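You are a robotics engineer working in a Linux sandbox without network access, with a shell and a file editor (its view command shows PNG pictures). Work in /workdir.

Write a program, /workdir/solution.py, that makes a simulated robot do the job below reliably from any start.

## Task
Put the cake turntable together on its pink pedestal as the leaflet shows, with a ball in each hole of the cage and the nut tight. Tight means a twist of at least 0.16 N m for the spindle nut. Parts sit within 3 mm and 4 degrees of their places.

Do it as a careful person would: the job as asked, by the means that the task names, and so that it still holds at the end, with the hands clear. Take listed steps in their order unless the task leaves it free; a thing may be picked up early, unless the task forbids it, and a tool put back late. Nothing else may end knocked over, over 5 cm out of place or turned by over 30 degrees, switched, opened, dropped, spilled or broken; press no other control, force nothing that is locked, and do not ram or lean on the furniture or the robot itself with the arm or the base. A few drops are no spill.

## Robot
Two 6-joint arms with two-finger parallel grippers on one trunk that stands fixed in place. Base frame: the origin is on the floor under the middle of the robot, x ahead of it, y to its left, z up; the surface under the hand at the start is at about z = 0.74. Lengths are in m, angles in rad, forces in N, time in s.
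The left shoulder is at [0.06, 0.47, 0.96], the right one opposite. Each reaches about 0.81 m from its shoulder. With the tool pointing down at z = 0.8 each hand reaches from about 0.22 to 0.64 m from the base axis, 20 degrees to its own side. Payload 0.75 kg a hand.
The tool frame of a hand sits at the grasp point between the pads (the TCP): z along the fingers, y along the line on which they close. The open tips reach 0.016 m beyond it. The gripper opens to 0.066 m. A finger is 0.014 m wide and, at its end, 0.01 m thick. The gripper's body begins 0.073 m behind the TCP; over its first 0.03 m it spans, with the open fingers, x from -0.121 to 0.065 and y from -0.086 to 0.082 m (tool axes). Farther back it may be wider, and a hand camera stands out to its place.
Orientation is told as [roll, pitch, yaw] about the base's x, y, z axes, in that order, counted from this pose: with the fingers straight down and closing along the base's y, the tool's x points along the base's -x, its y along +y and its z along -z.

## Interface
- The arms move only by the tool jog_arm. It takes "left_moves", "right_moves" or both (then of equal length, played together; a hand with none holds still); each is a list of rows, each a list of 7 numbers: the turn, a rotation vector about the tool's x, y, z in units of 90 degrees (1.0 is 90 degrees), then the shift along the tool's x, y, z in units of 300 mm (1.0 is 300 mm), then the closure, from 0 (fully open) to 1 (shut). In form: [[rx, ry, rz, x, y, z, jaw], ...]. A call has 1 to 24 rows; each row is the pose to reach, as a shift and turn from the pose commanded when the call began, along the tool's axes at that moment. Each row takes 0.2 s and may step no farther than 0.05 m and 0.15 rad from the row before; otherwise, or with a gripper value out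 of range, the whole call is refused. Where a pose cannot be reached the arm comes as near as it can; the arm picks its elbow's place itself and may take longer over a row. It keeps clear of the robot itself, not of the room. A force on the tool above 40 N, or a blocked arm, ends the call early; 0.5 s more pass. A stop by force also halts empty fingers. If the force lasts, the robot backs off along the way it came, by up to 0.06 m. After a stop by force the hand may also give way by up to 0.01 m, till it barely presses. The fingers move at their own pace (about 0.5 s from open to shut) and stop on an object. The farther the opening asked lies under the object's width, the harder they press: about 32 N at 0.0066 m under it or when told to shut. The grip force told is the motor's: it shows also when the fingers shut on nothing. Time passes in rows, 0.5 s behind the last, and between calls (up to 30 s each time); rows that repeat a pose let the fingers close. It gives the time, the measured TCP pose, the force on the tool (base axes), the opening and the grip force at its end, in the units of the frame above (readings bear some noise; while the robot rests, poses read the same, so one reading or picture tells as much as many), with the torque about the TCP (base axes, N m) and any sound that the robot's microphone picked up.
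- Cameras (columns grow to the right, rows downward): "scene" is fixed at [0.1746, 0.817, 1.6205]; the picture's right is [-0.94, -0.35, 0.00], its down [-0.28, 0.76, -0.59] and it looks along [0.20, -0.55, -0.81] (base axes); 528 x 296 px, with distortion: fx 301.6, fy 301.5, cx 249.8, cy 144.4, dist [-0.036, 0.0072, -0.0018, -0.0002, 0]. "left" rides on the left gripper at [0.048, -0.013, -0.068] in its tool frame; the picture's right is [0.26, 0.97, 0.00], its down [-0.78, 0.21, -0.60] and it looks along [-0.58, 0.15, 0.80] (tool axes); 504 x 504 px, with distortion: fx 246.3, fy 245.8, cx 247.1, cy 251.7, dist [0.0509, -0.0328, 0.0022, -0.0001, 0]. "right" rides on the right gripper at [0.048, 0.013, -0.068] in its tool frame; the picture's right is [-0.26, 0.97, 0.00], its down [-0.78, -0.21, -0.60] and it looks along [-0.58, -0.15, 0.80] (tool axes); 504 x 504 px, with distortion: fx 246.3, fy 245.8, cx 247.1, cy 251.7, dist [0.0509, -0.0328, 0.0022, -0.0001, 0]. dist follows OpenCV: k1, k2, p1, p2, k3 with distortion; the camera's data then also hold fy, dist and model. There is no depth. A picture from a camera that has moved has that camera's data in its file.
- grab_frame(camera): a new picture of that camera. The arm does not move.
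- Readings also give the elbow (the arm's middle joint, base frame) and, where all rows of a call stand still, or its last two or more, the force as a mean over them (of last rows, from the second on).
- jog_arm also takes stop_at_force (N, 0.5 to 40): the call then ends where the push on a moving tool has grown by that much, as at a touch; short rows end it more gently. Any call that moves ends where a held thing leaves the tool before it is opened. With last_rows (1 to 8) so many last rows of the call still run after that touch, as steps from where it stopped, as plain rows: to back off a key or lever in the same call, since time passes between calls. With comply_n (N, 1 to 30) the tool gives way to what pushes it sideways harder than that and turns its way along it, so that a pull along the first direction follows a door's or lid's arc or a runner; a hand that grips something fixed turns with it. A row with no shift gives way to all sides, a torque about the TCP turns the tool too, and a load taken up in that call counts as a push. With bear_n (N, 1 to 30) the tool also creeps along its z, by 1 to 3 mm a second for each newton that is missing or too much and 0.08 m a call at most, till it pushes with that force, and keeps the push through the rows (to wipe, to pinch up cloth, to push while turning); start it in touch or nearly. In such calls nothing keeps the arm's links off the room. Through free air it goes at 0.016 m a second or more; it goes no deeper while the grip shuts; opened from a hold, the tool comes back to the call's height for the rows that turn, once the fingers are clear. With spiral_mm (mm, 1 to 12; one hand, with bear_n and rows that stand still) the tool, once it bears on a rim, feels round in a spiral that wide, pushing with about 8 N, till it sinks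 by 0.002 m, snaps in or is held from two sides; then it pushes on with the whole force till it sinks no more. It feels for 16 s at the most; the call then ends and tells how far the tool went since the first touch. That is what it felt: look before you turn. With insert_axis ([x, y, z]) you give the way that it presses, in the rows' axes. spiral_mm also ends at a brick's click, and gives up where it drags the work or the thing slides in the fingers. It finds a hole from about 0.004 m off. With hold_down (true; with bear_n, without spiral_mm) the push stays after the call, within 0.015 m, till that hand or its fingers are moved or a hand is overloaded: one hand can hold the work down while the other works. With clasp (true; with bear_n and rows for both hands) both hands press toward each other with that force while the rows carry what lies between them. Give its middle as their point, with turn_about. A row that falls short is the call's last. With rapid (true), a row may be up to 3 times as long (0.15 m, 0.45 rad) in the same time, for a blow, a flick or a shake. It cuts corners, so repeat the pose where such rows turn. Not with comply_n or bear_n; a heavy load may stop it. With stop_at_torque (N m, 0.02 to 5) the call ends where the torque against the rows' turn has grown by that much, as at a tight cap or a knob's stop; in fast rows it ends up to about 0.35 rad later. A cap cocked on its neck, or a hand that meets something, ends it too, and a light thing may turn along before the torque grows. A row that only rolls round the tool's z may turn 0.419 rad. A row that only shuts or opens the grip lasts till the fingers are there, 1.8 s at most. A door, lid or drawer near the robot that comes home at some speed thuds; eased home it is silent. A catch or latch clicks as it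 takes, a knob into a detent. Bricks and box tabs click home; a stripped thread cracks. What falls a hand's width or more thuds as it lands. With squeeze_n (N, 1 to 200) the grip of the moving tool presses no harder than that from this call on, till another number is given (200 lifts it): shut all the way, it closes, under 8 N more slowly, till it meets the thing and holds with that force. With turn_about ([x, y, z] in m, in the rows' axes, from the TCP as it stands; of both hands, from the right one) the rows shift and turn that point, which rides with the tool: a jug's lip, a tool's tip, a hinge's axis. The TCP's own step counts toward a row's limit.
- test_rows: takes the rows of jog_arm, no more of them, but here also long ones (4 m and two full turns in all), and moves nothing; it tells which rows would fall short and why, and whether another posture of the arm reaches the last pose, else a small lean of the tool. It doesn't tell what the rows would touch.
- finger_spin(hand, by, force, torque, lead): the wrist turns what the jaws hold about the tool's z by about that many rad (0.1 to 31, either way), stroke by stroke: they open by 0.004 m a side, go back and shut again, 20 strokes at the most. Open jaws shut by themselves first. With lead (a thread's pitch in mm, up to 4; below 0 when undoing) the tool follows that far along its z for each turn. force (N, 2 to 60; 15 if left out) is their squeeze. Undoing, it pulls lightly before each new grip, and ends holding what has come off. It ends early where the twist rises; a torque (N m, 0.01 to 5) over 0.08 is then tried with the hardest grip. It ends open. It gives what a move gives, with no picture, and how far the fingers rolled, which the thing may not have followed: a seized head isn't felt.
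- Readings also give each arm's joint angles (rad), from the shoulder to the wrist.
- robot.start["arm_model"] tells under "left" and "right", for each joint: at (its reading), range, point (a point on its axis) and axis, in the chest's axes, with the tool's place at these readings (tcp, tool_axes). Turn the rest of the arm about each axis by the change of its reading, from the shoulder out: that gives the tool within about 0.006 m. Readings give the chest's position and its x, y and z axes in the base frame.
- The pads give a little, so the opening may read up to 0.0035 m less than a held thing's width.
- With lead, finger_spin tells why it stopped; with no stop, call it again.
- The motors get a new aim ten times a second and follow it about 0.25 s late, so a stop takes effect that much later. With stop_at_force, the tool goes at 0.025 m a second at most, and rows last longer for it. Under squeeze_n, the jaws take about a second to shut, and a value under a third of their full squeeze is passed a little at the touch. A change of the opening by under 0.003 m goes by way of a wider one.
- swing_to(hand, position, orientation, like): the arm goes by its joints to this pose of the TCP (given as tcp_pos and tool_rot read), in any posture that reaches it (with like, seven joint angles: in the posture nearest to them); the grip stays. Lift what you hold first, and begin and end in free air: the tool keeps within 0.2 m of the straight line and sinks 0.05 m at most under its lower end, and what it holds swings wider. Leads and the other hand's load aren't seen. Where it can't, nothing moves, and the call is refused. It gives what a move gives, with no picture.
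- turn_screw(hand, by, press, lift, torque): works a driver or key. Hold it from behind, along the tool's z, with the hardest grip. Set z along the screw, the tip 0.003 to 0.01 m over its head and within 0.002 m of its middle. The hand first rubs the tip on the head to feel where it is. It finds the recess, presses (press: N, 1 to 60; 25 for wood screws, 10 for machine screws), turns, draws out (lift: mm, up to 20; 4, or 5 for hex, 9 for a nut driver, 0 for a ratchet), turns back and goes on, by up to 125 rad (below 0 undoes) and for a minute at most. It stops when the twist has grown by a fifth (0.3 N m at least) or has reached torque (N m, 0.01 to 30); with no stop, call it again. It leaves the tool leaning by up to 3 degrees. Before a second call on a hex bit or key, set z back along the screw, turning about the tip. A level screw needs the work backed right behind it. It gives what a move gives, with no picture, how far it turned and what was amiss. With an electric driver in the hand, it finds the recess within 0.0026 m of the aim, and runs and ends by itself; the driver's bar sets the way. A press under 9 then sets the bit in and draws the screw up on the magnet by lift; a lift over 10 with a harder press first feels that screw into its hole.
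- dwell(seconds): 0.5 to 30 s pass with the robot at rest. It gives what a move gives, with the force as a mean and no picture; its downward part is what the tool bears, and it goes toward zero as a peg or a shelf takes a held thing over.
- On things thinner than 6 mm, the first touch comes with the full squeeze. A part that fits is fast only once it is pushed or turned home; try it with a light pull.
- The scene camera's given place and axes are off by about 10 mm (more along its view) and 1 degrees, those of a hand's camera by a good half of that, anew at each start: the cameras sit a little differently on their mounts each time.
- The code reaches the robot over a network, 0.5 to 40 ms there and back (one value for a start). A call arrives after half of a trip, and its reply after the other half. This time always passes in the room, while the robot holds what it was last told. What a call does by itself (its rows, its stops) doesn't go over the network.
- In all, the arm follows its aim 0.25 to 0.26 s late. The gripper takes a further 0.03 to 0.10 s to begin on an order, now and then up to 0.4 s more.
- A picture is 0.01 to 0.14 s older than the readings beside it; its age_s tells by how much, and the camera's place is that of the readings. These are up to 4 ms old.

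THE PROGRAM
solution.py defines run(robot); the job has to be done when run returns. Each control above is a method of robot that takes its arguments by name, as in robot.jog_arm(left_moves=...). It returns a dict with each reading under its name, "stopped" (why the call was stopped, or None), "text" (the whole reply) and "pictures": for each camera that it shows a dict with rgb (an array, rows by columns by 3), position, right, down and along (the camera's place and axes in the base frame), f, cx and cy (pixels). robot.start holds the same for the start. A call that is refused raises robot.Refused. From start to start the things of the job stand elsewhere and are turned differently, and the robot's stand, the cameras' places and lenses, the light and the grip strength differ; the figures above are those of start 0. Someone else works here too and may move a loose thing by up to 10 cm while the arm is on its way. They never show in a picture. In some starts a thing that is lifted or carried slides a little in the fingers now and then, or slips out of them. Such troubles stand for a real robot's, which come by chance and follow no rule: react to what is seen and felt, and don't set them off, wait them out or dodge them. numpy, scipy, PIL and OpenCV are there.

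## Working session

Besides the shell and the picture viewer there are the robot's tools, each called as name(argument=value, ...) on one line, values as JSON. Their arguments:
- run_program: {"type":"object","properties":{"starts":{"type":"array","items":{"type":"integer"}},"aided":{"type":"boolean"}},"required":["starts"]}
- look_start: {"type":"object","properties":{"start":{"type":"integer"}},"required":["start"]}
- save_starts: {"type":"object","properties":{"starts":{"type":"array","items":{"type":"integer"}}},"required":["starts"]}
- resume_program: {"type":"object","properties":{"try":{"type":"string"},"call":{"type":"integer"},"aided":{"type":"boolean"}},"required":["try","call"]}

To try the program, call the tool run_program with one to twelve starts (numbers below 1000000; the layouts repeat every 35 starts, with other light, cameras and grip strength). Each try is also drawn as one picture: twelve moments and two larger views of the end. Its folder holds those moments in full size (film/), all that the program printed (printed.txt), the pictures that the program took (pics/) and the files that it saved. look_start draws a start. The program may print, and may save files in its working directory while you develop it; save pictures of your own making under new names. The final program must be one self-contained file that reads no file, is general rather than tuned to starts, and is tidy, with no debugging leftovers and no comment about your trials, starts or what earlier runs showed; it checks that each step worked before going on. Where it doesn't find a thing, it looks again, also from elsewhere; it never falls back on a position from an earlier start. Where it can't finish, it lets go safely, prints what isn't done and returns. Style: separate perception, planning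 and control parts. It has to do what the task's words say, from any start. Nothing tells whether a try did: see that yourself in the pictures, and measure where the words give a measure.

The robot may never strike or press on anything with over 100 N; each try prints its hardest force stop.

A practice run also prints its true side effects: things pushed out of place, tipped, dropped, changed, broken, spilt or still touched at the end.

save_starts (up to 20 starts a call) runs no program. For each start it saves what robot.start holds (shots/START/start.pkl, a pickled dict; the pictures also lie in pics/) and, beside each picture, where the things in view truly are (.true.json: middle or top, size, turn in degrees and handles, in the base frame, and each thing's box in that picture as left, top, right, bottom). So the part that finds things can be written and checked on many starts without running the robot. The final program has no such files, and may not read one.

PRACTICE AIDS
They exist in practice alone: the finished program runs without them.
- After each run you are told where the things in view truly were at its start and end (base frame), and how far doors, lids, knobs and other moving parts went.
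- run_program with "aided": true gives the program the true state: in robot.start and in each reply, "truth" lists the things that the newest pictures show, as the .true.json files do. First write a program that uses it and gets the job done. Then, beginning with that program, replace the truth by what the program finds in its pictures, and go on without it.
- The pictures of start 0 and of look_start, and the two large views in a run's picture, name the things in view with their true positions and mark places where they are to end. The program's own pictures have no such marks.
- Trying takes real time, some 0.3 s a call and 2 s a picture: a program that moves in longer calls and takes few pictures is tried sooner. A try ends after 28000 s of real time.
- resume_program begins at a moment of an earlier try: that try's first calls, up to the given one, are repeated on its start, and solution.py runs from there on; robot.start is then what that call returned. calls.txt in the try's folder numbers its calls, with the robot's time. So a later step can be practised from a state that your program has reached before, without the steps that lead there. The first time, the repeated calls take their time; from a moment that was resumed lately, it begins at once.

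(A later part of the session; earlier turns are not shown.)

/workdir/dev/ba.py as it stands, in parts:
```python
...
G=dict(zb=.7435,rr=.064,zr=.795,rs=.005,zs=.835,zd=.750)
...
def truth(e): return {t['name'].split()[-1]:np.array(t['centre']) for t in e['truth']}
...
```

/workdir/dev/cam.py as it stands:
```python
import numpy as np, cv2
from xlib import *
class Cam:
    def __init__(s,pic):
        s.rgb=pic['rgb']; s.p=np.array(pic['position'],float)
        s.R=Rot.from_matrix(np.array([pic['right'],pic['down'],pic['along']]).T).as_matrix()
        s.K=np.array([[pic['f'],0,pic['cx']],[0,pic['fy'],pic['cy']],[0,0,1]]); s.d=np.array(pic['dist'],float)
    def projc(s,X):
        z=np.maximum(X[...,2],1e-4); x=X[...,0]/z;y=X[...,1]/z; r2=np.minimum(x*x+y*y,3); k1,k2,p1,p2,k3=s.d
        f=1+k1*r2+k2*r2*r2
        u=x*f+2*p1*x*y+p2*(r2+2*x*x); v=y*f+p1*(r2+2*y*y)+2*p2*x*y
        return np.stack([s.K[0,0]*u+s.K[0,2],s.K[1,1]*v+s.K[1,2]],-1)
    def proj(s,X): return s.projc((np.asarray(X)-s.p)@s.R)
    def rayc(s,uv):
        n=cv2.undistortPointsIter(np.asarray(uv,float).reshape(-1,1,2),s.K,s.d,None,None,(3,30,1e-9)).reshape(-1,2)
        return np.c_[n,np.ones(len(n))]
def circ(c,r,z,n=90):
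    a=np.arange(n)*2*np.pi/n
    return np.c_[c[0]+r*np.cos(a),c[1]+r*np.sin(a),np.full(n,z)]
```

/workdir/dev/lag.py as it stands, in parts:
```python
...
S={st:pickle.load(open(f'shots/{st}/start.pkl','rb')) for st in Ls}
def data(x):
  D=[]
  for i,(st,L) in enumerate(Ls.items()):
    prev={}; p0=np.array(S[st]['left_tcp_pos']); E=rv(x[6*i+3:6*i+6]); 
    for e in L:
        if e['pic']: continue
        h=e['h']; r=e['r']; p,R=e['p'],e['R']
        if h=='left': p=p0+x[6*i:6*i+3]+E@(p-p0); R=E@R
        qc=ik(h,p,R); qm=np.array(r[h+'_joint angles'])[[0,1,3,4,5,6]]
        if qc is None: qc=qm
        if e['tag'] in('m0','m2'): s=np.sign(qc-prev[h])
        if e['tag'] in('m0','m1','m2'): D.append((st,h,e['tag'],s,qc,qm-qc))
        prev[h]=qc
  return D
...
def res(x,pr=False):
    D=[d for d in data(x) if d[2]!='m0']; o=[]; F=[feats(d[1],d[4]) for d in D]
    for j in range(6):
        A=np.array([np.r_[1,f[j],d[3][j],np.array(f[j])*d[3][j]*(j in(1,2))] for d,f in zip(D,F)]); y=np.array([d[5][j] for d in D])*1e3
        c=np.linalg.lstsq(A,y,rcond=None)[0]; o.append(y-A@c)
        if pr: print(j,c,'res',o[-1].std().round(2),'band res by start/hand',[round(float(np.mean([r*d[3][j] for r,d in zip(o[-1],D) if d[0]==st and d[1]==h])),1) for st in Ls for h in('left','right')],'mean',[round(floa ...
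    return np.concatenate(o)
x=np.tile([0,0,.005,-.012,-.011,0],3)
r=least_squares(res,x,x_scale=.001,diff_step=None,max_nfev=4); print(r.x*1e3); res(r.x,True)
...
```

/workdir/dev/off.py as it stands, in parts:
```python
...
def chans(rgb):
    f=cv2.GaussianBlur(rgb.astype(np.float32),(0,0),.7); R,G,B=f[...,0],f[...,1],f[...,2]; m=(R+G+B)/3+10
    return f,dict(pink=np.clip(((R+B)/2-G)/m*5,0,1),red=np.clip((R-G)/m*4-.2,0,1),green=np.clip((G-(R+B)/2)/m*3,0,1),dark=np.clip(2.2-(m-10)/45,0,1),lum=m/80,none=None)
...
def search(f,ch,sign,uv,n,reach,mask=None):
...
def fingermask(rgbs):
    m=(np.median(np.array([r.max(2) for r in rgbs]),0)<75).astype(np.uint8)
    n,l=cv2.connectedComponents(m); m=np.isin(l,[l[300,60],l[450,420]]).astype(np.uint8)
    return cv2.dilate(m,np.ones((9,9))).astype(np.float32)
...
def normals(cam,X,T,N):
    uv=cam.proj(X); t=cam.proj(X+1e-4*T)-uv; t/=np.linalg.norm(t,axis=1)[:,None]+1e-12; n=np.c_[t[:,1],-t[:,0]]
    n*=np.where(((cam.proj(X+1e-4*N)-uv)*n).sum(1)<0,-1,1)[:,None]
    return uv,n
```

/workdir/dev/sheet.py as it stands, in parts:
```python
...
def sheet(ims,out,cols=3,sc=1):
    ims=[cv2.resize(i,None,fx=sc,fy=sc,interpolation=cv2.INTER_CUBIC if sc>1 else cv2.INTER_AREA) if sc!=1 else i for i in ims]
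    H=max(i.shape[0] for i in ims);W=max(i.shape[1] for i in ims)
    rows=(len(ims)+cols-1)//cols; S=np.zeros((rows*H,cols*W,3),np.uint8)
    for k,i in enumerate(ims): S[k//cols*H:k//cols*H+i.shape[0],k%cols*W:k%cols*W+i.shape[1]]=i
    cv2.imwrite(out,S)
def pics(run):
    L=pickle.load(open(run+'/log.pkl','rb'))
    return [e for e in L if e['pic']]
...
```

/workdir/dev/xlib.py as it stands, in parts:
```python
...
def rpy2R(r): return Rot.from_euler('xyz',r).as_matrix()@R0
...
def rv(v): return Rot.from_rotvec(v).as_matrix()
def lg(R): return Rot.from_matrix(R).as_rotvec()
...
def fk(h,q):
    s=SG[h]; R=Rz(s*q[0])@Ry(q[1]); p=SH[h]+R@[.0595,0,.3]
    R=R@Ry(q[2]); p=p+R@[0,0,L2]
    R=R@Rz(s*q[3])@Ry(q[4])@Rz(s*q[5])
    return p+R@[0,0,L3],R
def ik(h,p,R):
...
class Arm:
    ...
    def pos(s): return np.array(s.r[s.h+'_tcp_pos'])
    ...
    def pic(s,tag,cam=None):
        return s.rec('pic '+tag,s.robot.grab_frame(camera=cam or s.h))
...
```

```bash
cd /workdir; python3 - <<'E'
s=open('dev/lag.py').read()
s=s.replace("""        if h=='left': p=p0+x[6*i:6*i+3]+E@(p-p0); R=E@R
""","""        if e['tag']=='swing': B[h]=(p,R); C[h]=(p,R)
        else:
            sh=B[h][1].T@(p-B[h][0]); w=lg(B[h][1].T@R); B[h]=(p,R)
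            Ra=M[h] if MODE&1 else C[h][1]; Rb=M[h] if MODE&2 else C[h][1]
            C[h]=(C[h][0]+Ra@sh,rv(Rb@w)@C[h][1]); p,R=C[h]
        M={k:rpy2R(r[k+'_tool_rot']) for k in ('left','right')}
""").replace("E=rv(x[6*i+3:6*i+6]); ","E=rv(x[6*i+3:6*i+6]); Rs=rpy2R(S[st]['left_tool_rot']); B={'left':(p0,Rs)}; C={'left':(p0+x[6*i:6*i+3],E@Rs)}")
s=s[:s.index("x=np.tile")]+"""
for MODE in (1,3):
    x=np.tile([0,0,.005,-.012,-.011,0],3)
    r=least_squares(res,x,x_scale=.001,max_nfev=4); print(MODE,r.x*1e3); res(r.x,True)
"""
open('dev/lag2.py','w').write(s)
E
python3 dev/lag2.py
```

```text
1 [  2.2   1.   -9.6 -13.7 -14.1   0.4  -0.9  11.1 -10.9 -12.2 -16.3   3.1   2.6   3.2  -9.3 -12.3 -12.4   0.1]
0 [ 9.6 -0.3] res 11.76 band res by start/hand [0.8, -0.5, -0.2, -0.8, 0.2, 0.1] mean [2.1, -8.8, 13.4, -11.2, -0.2, -8.4]
1 [-36.2 -27.1  74.1 -34.4 -35.7  -8.2  28.    5.4] res 20.32 band res by start/hand [0.3, 0.7, 2.0, 1.2, -2.5, -1.6] mean [-0.3, 14.7, -17.0, -2.3, 0.1, 21.2]
2 [-411.7  449.4   55.   -76.2   72.   -34.9] res 54.06 band res by start/hand [6.3, -0.1, -4.8, -0.4, -4.1, 6.7] mean [1.3, -43.8, 29.7, -30.1, 16.6, -20.1]
3 [-1.8  9.1 -2.5  0. ] res 3.8 band res by start/hand [0.1, -0.9, 0.1, 0.6, -0.2, 0.0] mean [0.1, 0.7, -1.2, 1.6, -0.1, -0.1]
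4 [-23.5 -11.4  -5.4   0. ] res 53.53 band res by start/hand [2.3, -1.1, -1.0, 2.8, -3.4, 2.2] mean [-8.4, 34.0, -17.3, 36.1, -12.8, 3.6]
5 [ 8.1 -2.7] res 12.04 band res by start/hand [0.5, -0.8, 1.1, -0.1, -1.3, 0.3] mean [3.2, -7.6, 12.3, -11.5, -2.0, -5.6]
3 [ -2.7   1.3 -24.7 -16.5  18.7  23.9 -12.9   3.3 -31.9 -35.8  76.   31.6  -4.7   0.6 -32.  -34.5  78.9  26.2]
0 [10.5 -0.3] res 11.27 band res by start/hand [0.7, -0.5, -0.2, -0.8, 0.2, 0.1] mean [4.9, -13.7, 1.3, -4.5, 6.9, -6.9]
1 [-509.2  -48.6  565.1   20.4  -12.8   -8.3    4.5    4.7] res 29.27 band res by start/hand [0.7, 0.8, 0.8, 1.2, -1.4, -1.9] mean [-9.0, 14.6, -6.7, 6.6, -9.2, 23.8]
2 [ 71.7 -80.1  20.8 -46.5  42.2  -0. ] res 28.66 band res by start/hand [1.2, -5.1, -2.3, -1.7, 2.6, 3.2] mean [0.2, -6.4, -2.6, -3.2, -3.0, 17.5]
3 [ -8.7 108.1  -2.6   0. ] res 20.45 band res by start/hand [0.2, -0.9, -0.1, 0.7, -0.1, 0.1] mean [5.8, 19.5, 2.0, -7.0, -12.2, 1.4]
4 [ -6.3 -20.7  -3.4   0. ] res 29.61 band res by start/hand [0.4, -3.1, -0.0, 1.0, 0.2, 0.4] mean [1.2, 18.4, -1.5, 24.6, -8.6, -22.4]
5 [ 6.7 -2.8] res 14.64 band res by start/hand [0.6, -0.6, 0.8, -0.1, -1.2, 0.4] mean [0.0, -9.7, 0.1, 5.3, 0.1, 1.6]
```

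```bash
cd /workdir
export OMP_NUM_THREADS=1 OPENBLAS_NUM_THREADS=1; cat > dev/fing.py <<'E'
from off import *
import copy
NOM={'left':([.048,-.013,-.068],[[.26,.97,0],[-.78,.21,-.6],[-.58,.15,.8]]),'right':([.048,.013,-.068],[[-.26,.97,0],[-.78,-.21,-.6],[-.58,-.15,.8]])}
def fedges(F,w):
    hw,a,b,c,t0,xa=F; X=[];T=[];N=[]
    for s in(1,-1):
        y=s*w/2; t=np.linspace(-.7,.6,8)[:,None]
        X.append(np.array([0,y,.016])+t*[hw,0,0]); T+=[[1,0,0]]*8; N+=[[0,0,1]]*8
        t=np.linspace(.003,.06,24)[:,None]; d=np.array([-a,0,-1]); X.append(np.array([-hw,y,.016])+t*d); T+=[d]*24; N+=[[-1,-s,0]]*24
        t=np.linspace(.003,.033,20)[:,None]; d=np.array([b,s*c,-1]); X.append(np.array([xa,y+s*t0,.016])+t*d); T+=[d]*20; N+=[[1,s*.3,1]]*20
    return np.vstack(X),np.array(T,float),np.array(N,float)
def moved(c0,x):
    c=copy.copy(c0); c.p=c0.p+x[:3]; c.R=rv(x[3:])@c0.R; return c
def meas(c,f,ch,F,w,reach):
    X,T,N=fedges(F,w); uv,n=normals(c,X,T,N); q,ok=search(f,ch,-1,uv,n,reach); return q,n,ok
def res(c,M,F,w): return ((c.proj(fedges(F,w)[0])-M[0])*M[1]).sum(1)[M[2]]
PR=np.array([.004]*3+[.008]*3)
def fit(c0,f,ch,F,w,x):
    for reach in (36,24,14,8,4,3):
        M=meas(moved(c0,x),f,ch,F,w,reach)
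        x=least_squares(lambda x:np.r_[res(moved(c0,x),M,F,w),x/PR*reach/3],x,loss='cauchy',f_scale=reach/5,x_scale=PR,max_nfev=8).x
    return x
items=[]
def add(pic,h,R,p,ws):
    c=Cam(pic[0]); c.R=R.T@c.R; c.p=R.T@(c.p-p); it=[]
    for q,w in zip(pic,ws):
        f=cv2.GaussianBlur(q['rgb'].astype(np.float32),(0,0),.7); it.append((f,np.clip(2.6-f.max(2)/40,0,1),w))
    items.append((h,c,it))
P=pics('runs/005_start0'); r=P[0]['r']; add([P[k]['pic']['left'] for k in(0,1)],'left',rpy2R(r['left_tool_rot']),np.array(r['left_tcp_pos']),[.066,.0328])
for s in range(1,35):
    d=pickle.load(open(f'shots/{s}/start.pkl','rb'))
    for h in NOM: add([d['pictures'][h]],h,rpy2R(d[h+'_tool_rot']),np.array(d[h+'_tcp_pos']),[.066])
for h in NOM:
    cs=[c for k,c,_ in items if k==h]; pm=np.mean([c.p for c in cs],0); Rm=Rot.from_matrix([c.R for c in cs]).mean()
    print(h,pm*1e3,np.std([c.p for c in cs],0)*1e3,np.round(Rm.as_matrix().T,4).tolist())
    for c in cs: c.p=pm; c.R=Rm.as_matrix()
F=np.array([.007,.2,.25,.4,.0005,.007]); Xs=[np.zeros(6) for _ in items]
for it in range(4):
    Xs=[fit(c,*i[0][:2],F,i[0][2],x*(it>2)) for (h,c,i),x in zip(items,Xs)]
    good=[]
    for reach in (6,3):
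        Ms=[[meas(moved(c,x),f,ch,F,w,reach) for f,ch,w in i] for (h,c,i),x in zip(items,Xs)]
        for _ in range(3):
            H=np.zeros((6,6)); g=np.zeros(6); back=[]
            for (h,c,i),x,M in zip(items,Xs,Ms):
                fn=lambda v:np.concatenate([res(moved(c,v[:6]),m,v[6:],a[2]) for m,a in zip(M,i)])
                v=np.r_[x,F]; r0=fn(v); J=np.array([(fn(v+1e-6*e)-r0)/1e-6 for e in np.eye(12)]).T
                wt=1/(1+(r0/(reach/8))**2)*(np.median(abs(r0))<reach/4); A=J.T@(J*wt[:,None]); b=-J.T@(wt*r0)
                A[:6,:6]+=np.diag(1/PR**2); b[:6]-=x/PR**2; Ai=np.linalg.inv(A[:6,:6])
                H+=A[6:,6:]-A[6:,:6]@Ai@A[:6,6:]; g+=b[6:]-A[6:,:6]@Ai@b[:6]; back.append((Ai@b[:6],Ai@A[:6,6:],np.median(abs(r0))))
            H[4,4]+=1/.0003**2; g[4]+=(.001-F[4])/.0003**2
            dF=np.linalg.solve(H,g); F=F+dF; Xs=[x+a-B@dF for x,(a,B,_) in zip(Xs,back)]
    m=np.array([b[2] for b in back]); ok=m<.3
    print(np.round(F,5).tolist(),np.median(m),ok.sum(),np.mean(np.array(Xs)[ok],0)*1e3,np.std(np.array(Xs)[ok],0)*1e3)
print(Xs[0]*1e3)
ims=[]
for k,j in [(0,0),(0,1),(2,0),(int(m.argmax()),0)]:
    h,c,i=items[k]; im=np.uint8(255*np.clip(i[j][0][:,:,::-1]/160,0,1)**.7).copy()
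    for u in moved(c,Xs[k]).proj(fedges(F,i[j][2])[0]): cv2.circle(im,tuple(np.int32(u*8)),8,(0,0,255),-1,cv2.LINE_AA,3)
    ims.append(im)
sheet(ims,'view/a.png',4)
E
time python3 dev/fing.py
```

```text
left [ 47.52 -12.58 -67.41] [0.47 0.2  0.41] [[0.2561, 0.9666, 0.0002], [-0.7757, 0.2056, -0.5967], [-0.5769, 0.1527, 0.8024]]
right [ 47.38  12.6  -68.08] [1.31 0.91 0.71] [[-0.256, 0.9667, 0.0], [-0.7756, -0.2054, -0.5969], [-0.577, -0.1528, 0.8023]]
[0.00172, 0.18239, 0.23935, 0.3096, -9e-05, 0.01047] 0.21352565991106187 61 [ 0.6  -0.08  1.36 -0.01  0.73 -0.55] [ 4.13  3.73  5.59 16.45  6.25  6.71]
[0.00153, 0.17832, 0.25753, 0.24908, -0.00083, 0.00913] 0.21558008704724932 62 [-0.19 -0.04 -1.69  0.22 -0.08 -1.03] [ 4.34  3.82  5.99 19.42  7.12  5.5 ]
[0.00157, 0.17624, 0.26148, 0.2386, -0.00085, 0.00892] 0.19095879750320233 65 [-0.05 -0.08 -2.41 -0.29 -0.43 -1.29] [ 4.4   3.76  6.37 20.3   7.15  5.1 ]
[0.00158, 0.17632, 0.26117, 0.23955, -0.00085, 0.00891] 0.19487928307484573 64 [-0.16 -0.   -2.4  -0.17 -0.6  -1.25] [ 4.35  3.73  6.42 20.41  7.04  5.1 ]
[ -7.54   2.89   6.25  21.63 -18.35  -2.58]
real	0m44.508s
user	0m36.751s
sys	0m6.749s
```

View /workdir/view/a.png

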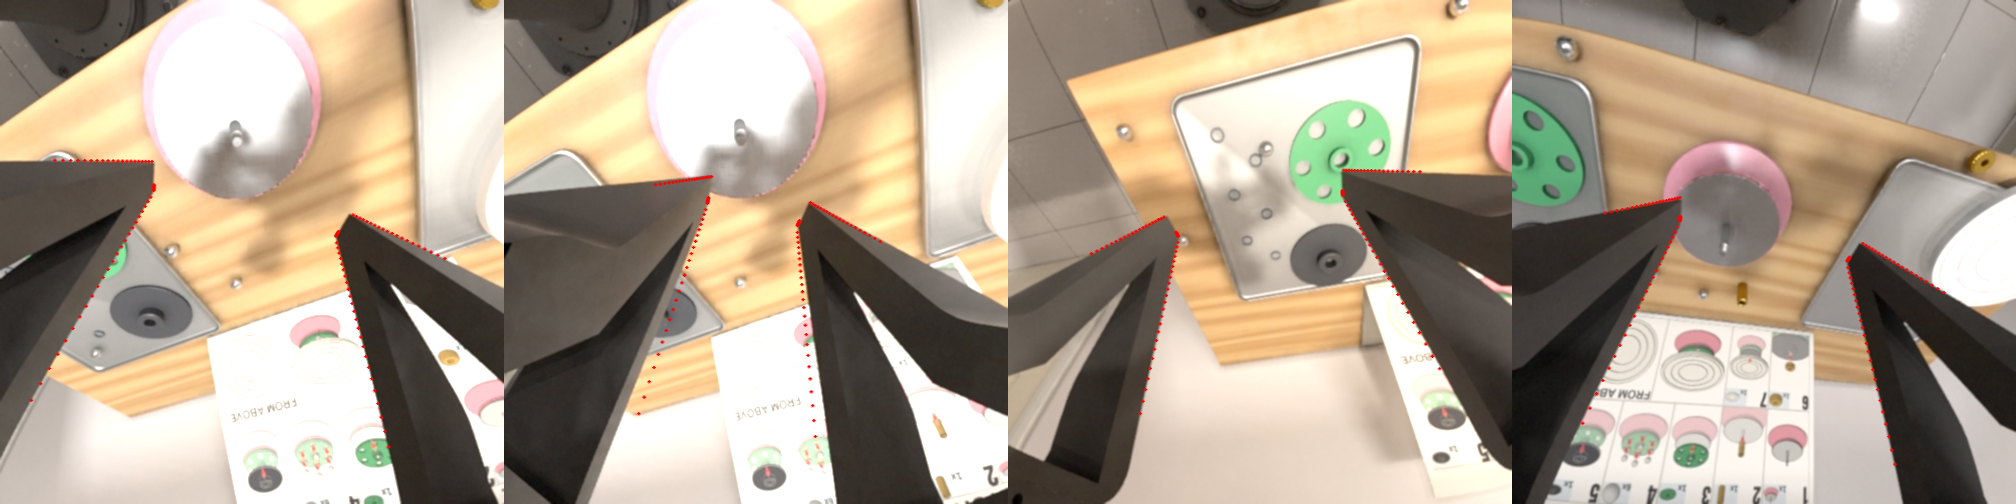

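```bash
cd /workdir; export OMP_NUM_THREADS=1 OPENBLAS_NUM_THREADS=1; python3 - <<'E'
s=open('dev/fing.py').read()
a=s.index('def fedges'); b=s.index('def moved')
s=s[:a]+'''def fedges(F,w):
    hw,a,b,c,t0,ya,yb,e=F; X=[];T=[];N=[]
    for s in(1,-1):
        y=s*w/2; t=np.linspace(.15,.85,8)[:,None]
        A=np.array([hw,y+s*ya,.016]); B=np.array([-hw,y+s*yb,.016])
        X.append(A+t*(B-A)); T+=[[1,0,0]]*8; N+=[[0,-s*(w>.04),1]]*8
        t=np.linspace(.003,.05,24)[:,None]; d=np.array([-a,s*e,-1]); X.append(B+t*d); T+=[d]*24; N+=[[-1,-s,0]]*24
        t=np.linspace(.003,.036,20)[:,None]; d=np.array([b,s*c,-1]); X.append(A+[0,s*t0,0]+t*d); T+=[d]*20; N+=[[1,s*.3,1]]*20
    return np.vstack(X),np.array(T,float),np.array(N,float)
'''+s[b:]
s=s.replace("F=np.array([.007,.2,.25,.4,.0005,.007])","F=np.array([.0055,.18,.25,.3,.0005,0,0,.04])").replace('np.eye(12)','np.eye(14)').replace("H=np.zeros((6,6)); g=np.zeros(6)","H=np.zeros((8,8)); g=np.zeros(8)")
s=s.replace("H[4,4]+=1/.0003**2; g[4]+=(.001-F[4])/.0003**2","H+=np.diag(1/np.array([.01,1,1,1,.002,.002,.002,1])**2)")
s=s.replace("for k in(0,1)],'left'","for k in(0,1,2)],'left'").replace("[.066,.0328]","[.066,.0328,.0161]").replace("range(4):\n    Xs","range(3):\n    Xs").replace("for reach in (6,3):","for reach in (12,6,3):").replace("[(0,0),(0,1),(2,0),","[(0,0),(0,1),(0,2),")
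s=s.replace("print(Xs[0]*1e3)","print(Xs[0]*1e3,m[0]); pickle.dump((F,Xs),open('/tmp/fx.pkl','wb')); print(np.corrcoef(np.array(Xs)[ok].T))")
open('dev/fing.py','w').write(s)
E
time python3 dev/fing.py
```

```text
left [ 47.52 -12.58 -67.41] [0.47 0.2  0.41] [[0.2561, 0.9666, 0.0002], [-0.7757, 0.2056, -0.5967], [-0.5769, 0.1527, 0.8024]]
right [ 47.38  12.6  -68.08] [1.31 0.91 0.71] [[-0.256, 0.9667, 0.0], [-0.7756, -0.2054, -0.5969], [-0.577, -0.1528, 0.8023]]
[0.00481, 0.35089, 0.20878, 0.41495, 0.00259, -3e-05, -5e-05, 0.09565] 0.09016102862140295 69 [-2.99 -0.06 -2.06 -0.51 -1.39 -1.31] [4.78 3.09 6.38 4.59 4.48 5.15]
[0.00482, 0.35052, 0.20887, 0.41473, 0.00258, -0.0, -3e-05, 0.09549] 0.08874551510500711 68 [-2.92 -0.12 -1.99 -0.63 -1.35 -1.28] [4.83 3.18 6.39 4.59 4.49 5.2 ]
[0.00481, 0.35017, 0.20923, 0.41358, 0.0026, -1e-05, -3e-05, 0.09534] 0.08954708627789514 68 [-2.92 -0.1  -2.01 -0.61 -1.36 -1.2 ] [4.81 3.15 6.39 4.58 4.53 5.3 ]
[-11.85   0.39   6.59  -5.19  -7.94  -7.52] 0.19038594814446
[[ 1.   -0.17 -0.63  0.15  0.18  0.12]
 [-0.17  1.   -0.02 -0.12 -0.01 -0.26]
 [-0.63 -0.02  1.   -0.26  0.01  0.03]
 [ 0.15 -0.12 -0.26  1.   -0.1  -0.2 ]
 [ 0.18 -0.01  0.01 -0.1   1.    0.04]
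 [ 0.12 -0.26  0.03 -0.2   0.04  1.  ]]
real	0m41.988s
user	0m33.097s
sys	0m8.572s
```

View /workdir/view/a.png

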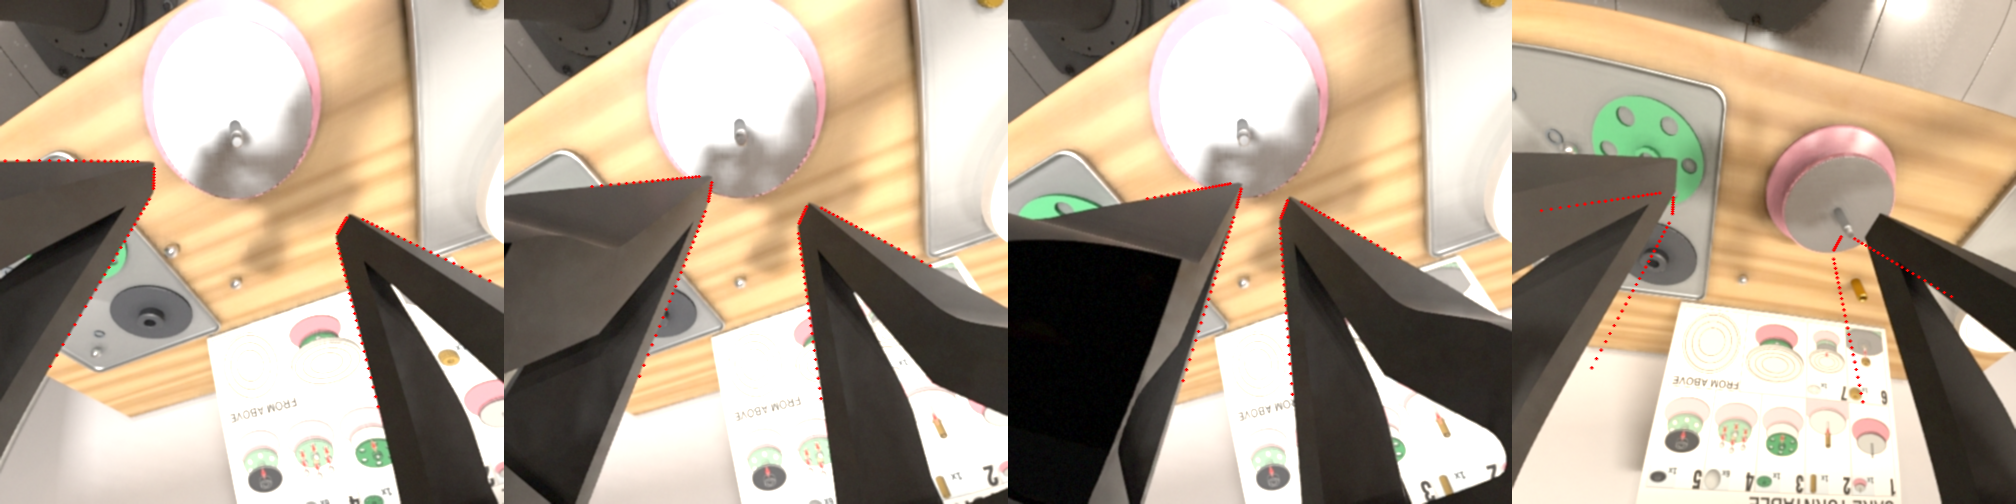

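```bash
cd /workdir
export OMP_NUM_THREADS=1 OPENBLAS_NUM_THREADS=1; cat > dev/ba3.py <<'E'
from ba import *
G.update(zb=.7478,rr=.06425,zr=.7941,zd=.7487)
out={}
for run,idx,x0 in (('runs/006_start31',[0,5,12,20,48,52,57,61,66,70]+list(range(73,82)),[-2,1,0,1.5,1.5,-4.2]),('runs/006_start0',[0,5,12,20,48,52,57,61,66,70]+list(range(73,82)),[7,-5,-7,2,-2.5,-2.9]),('runs/005_start0',[0,4,5,6,7],[7,-5,-7,2,-2.5,-2.9])):
    P=pics(run); cams=[Cam(list(e['pic'].values())[0]) for e in P]; mask=fingermask([c.rgb for c in cams[4:18]]); T=truth(P[0])
    for k in idx:
        f,ch=chans(cams[k].rgb); x,M=fit(cams[k],f,ch,mask,G,T,np.array(x0)/([1e3]*3+[57.3]*3),(16,10,6,4,3,2)); c=moved(cams[k],x); r=P[k]['r']
        out.setdefault(run.split('start')[1],[]).append((np.array(r['left_tcp_pos']),rpy2R(r['left_tool_rot']),c.p,c.R,P[k]['tag'],cams[k].p,cams[k].R))
pickle.dump(out,open('/tmp/poses.pkl','wb'))
E
python3 dev/ba3.py; cat > dev/jm.py <<'E'
from off import *
out=pickle.load(open('/tmp/poses.pkl','rb'))
cp=np.array([.0475,-.0126,-.0677]); cR=Rot.from_matrix(np.array([[0.2561,0.9666,0],[-0.7757,0.2056,-0.5967],[-0.5769,0.1527,0.8024]]).T).as_matrix()
for st,D in out.items():
    Q=[ik('left',d[0],d[1]) for d in D]
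    def res(x,mode):
        o=[]
        for d,q in zip(D,Q):
            p,R=fk('left',q+x[:6]+mode*np.r_[0,x[12]*np.sin(q[1]+A1)+x[12]*np.sin(q[1]+q[2]),x[13]*np.sin(q[1]+q[2]),0,x[14]*np.sin(q[1]+q[2]+q[4]),0])
            o.append(np.r_[(p+R@(cp+x[6:9])+mode*x[15:18]-d[2])*1e3,lg(R@rv(x[9:12])@cR@d[3].T)*57.3*3])
        return np.r_[np.concatenate(o),x[:6]/.1,x[6:9]/.02,x[9:12]/.01,x[12:15]/.05,x[15:]/.02]
    for mode in (0,1):
        r=least_squares(res,np.zeros(18),args=(mode,),x_scale=.001); e=r.fun[:-18].reshape(-1,6)/[1,1,1,3,3,3]
        print(st,mode,'dq',r.x[:6]*57.3,'mount',r.x[6:9]*1e3,r.x[9:12]*57.3,'sag',r.x[12:15]*57.3,'base',r.x[15:]*1e3,'rms',e.std(0),abs(e).max(0))
E
python3 dev/jm.py
```

```text
31 0 dq [-0.65  1.22 -1.33 -1.24  2.64 -1.87] mount [ 0.43 -7.65 -2.07] [ 0.36 -0.19  0.02] sag [0. 0. 0.] base [0. 0. 0.] rms [1.31 2.72 1.59 0.3  0.32 2.  ] [2.86 5.53 4.3  0.65 0.93 3.  ]
31 1 dq [-0.67 -0.86 -0.61 -1.34  3.4  -1.87] mount [ 7.17 -3.57 -7.85] [ 0.46 -0.18  0.02] sag [ 0.57 -0.16 -0.39] base [  8.35  -8.82 -12.63] rms [1.28 2.42 0.71 0.35 0.26 1.99] [2.74 4.86 2.07 0.79 0.61 3.03]
0 0 dq [ 1.04  0.57 -0.5  -3.48 -0.59  0.06] mount [-5.55 -2.91  5.67] [-0.26 -0.21  0.  ] sag [0. 0. 0.] base [0. 0. 0.] rms [0.37 0.28 0.4  0.08 0.08 0.05] [1.1  0.72 0.88 0.29 0.21 0.12]
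0 1 dq [ 0.98  0.16 -0.23 -3.5  -0.6   0.01] mount [-5.27  0.7   5.52] [-0.24 -0.18  0.  ] sag [ 0.24 -0.16 -0.08] base [-1.8  -3.65 -0.56] rms [0.35 0.23 0.37 0.08 0.08 0.05] [1.09 0.52 0.81 0.26 0.2  0.13]
```

```bash
cd /workdir; ls dev runs; cat dev/xlib.py
```

```text
dev:
ba.py
ba2.py
ba3.py
cam.py
fing.py
jm.py
kin.py
lag.py
lag2.py
mont.py
off.py
ov.py
sheet.py
x1.py
x2.py
x3.py
x4.py
xlib.py
zoom.py

runs:
003_start2
004_start0
005_start0
006_start0
006_start31
007_start0
007_start21
007_start5
import numpy as np, pickle, os, time, sys
from scipy.spatial.transform import Rotation as Rot, Slerp
R0=np.diag([-1.,1,-1])
def rpy2R(r): return Rot.from_euler('xyz',r).as_matrix()@R0
def R2rpy(R): return Rot.from_matrix(R@R0).as_euler('xyz')
def rv(v): return Rot.from_rotvec(v).as_matrix()
def lg(R): return Rot.from_matrix(R).as_rotvec()
SH={'left':np.array([.06,.47,.96]),'right':np.array([.06,-.47,.96])}
SG={'left':-1,'right':1}
L1=np.hypot(.0595,.3); A1=np.arctan2(.0595,.3); L2=.3; L3=.1997
def Rz(a): return rv([0,0,a])
def Ry(a): return rv([0,a,0])
def fk(h,q):
    s=SG[h]; R=Rz(s*q[0])@Ry(q[1]); p=SH[h]+R@[.0595,0,.3]
    R=R@Ry(q[2]); p=p+R@[0,0,L2]
    R=R@Rz(s*q[3])@Ry(q[4])@Rz(s*q[5])
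    return p+R@[0,0,L3],R
def ik(h,p,R):
    s=SG[h]; w=p-L3*R[:,2]-SH[h]; az=np.arctan2(w[1],w[0]); r=np.hypot(w[0],w[1]); d=np.linalg.norm(w)
    if d>L1+L2: return None
    e=np.arccos((d*d-L1*L1-L2*L2)/(2*L1*L2)); a=np.arctan2(r,w[2])-np.arctan2(L2*np.sin(e),L1+L2*np.cos(e))
    q1=a-A1; q2=e+A1
    M=(Rz(az)@Ry(q1+q2)).T@R
    q4=np.arccos(np.clip(M[2,2],-1,1)); q3=np.arctan2(M[1,2],M[0,2]); q5=np.arctan2(M[2,1],-M[2,0])
    if abs(q3)>np.pi/2: q3-=np.sign(q3)*np.pi; q4=-q4; q5-=np.sign(q5)*np.pi
    return np.array([s*az,q1,q2,s*q3,q4,s*q5])
def ori(yaw,tilt=0,roll=0): return Rz(yaw)@Ry(-tilt)@R0@Rz(roll)
def az(h,p): return np.arctan2(p[1]-SH[h][1],p[0]-SH[h][0])
LOG=[]
class Arm:
    def __init__(s,robot,h):
        s.robot=robot; s.h=h; s.r=robot.start; s.jaw=0
        s.p=np.array(s.r[h+'_tcp_pos']); s.R=rpy2R(s.r[h+'_tool_rot'])
    def rec(s,tag,r):
        if 'time' in r: s.r=r
        LOG.append(dict(tag=tag,h=s.h,p=s.p.copy(),R=s.R.copy(),jaw=s.jaw,r=s.r,pic=r.get('pictures'),text=r.get('text'),truth=r.get('truth')))
        if r.get('stopped'): print(tag,'stopped',r['stopped'])
        return r
    def pos(s): return np.array(s.r[s.h+'_tcp_pos'])
    def rot(s): return rpy2R(s.r[s.h+'_tool_rot'])
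    def swing(s,p,R):
        r=s.robot.swing_to(hand=s.h,position=[float(x) for x in p],orientation=[float(x) for x in R2rpy(R)])
        s.p=np.array(p,float); s.R=R; return s.rec('swing',r)
    def rows(s,poses,jaw=None,tag='jog',**kw):
        if jaw is not None: s.jaw=jaw
        rows=[[float(x) for x in np.r_[lg(s.R.T@R)/(np.pi/2),s.R.T@(p-s.p)/.3,s.jaw]] for p,R in poses]
        r=s.robot.jog_arm(**{s.h+'_moves':rows},**kw)
        s.p,s.R=np.array(poses[-1][0],float),poses[-1][1]
        return s.rec(tag,r)
    def go(s,p,R=None,jaw=None,step=.03,hold=0,**kw):
        R=s.R if R is None else R; p=np.array(p,float)
        w=lg(s.R.T@R); n=int(max(1,np.ceil(np.linalg.norm(p-s.p)/step),np.ceil(np.linalg.norm(w)/.12)))
        P=[(s.p+(p-s.p)*i/n,s.R@rv(w*i/n)) for i in range(1,n+1)]+[(p,R)]*hold
        for i in range(0,len(P),24): r=s.rows(P[i:i+24],jaw,**kw)
        return r
    def pic(s,tag,cam=None):
        return s.rec('pic '+tag,s.robot.grab_frame(camera=cam or s.h))
def thing(robot,n): return [np.array(t['centre']) for t in robot.start['truth'] if n in t['name']]
def save(): pickle.dump(LOG,open('log.pkl','wb'))
```

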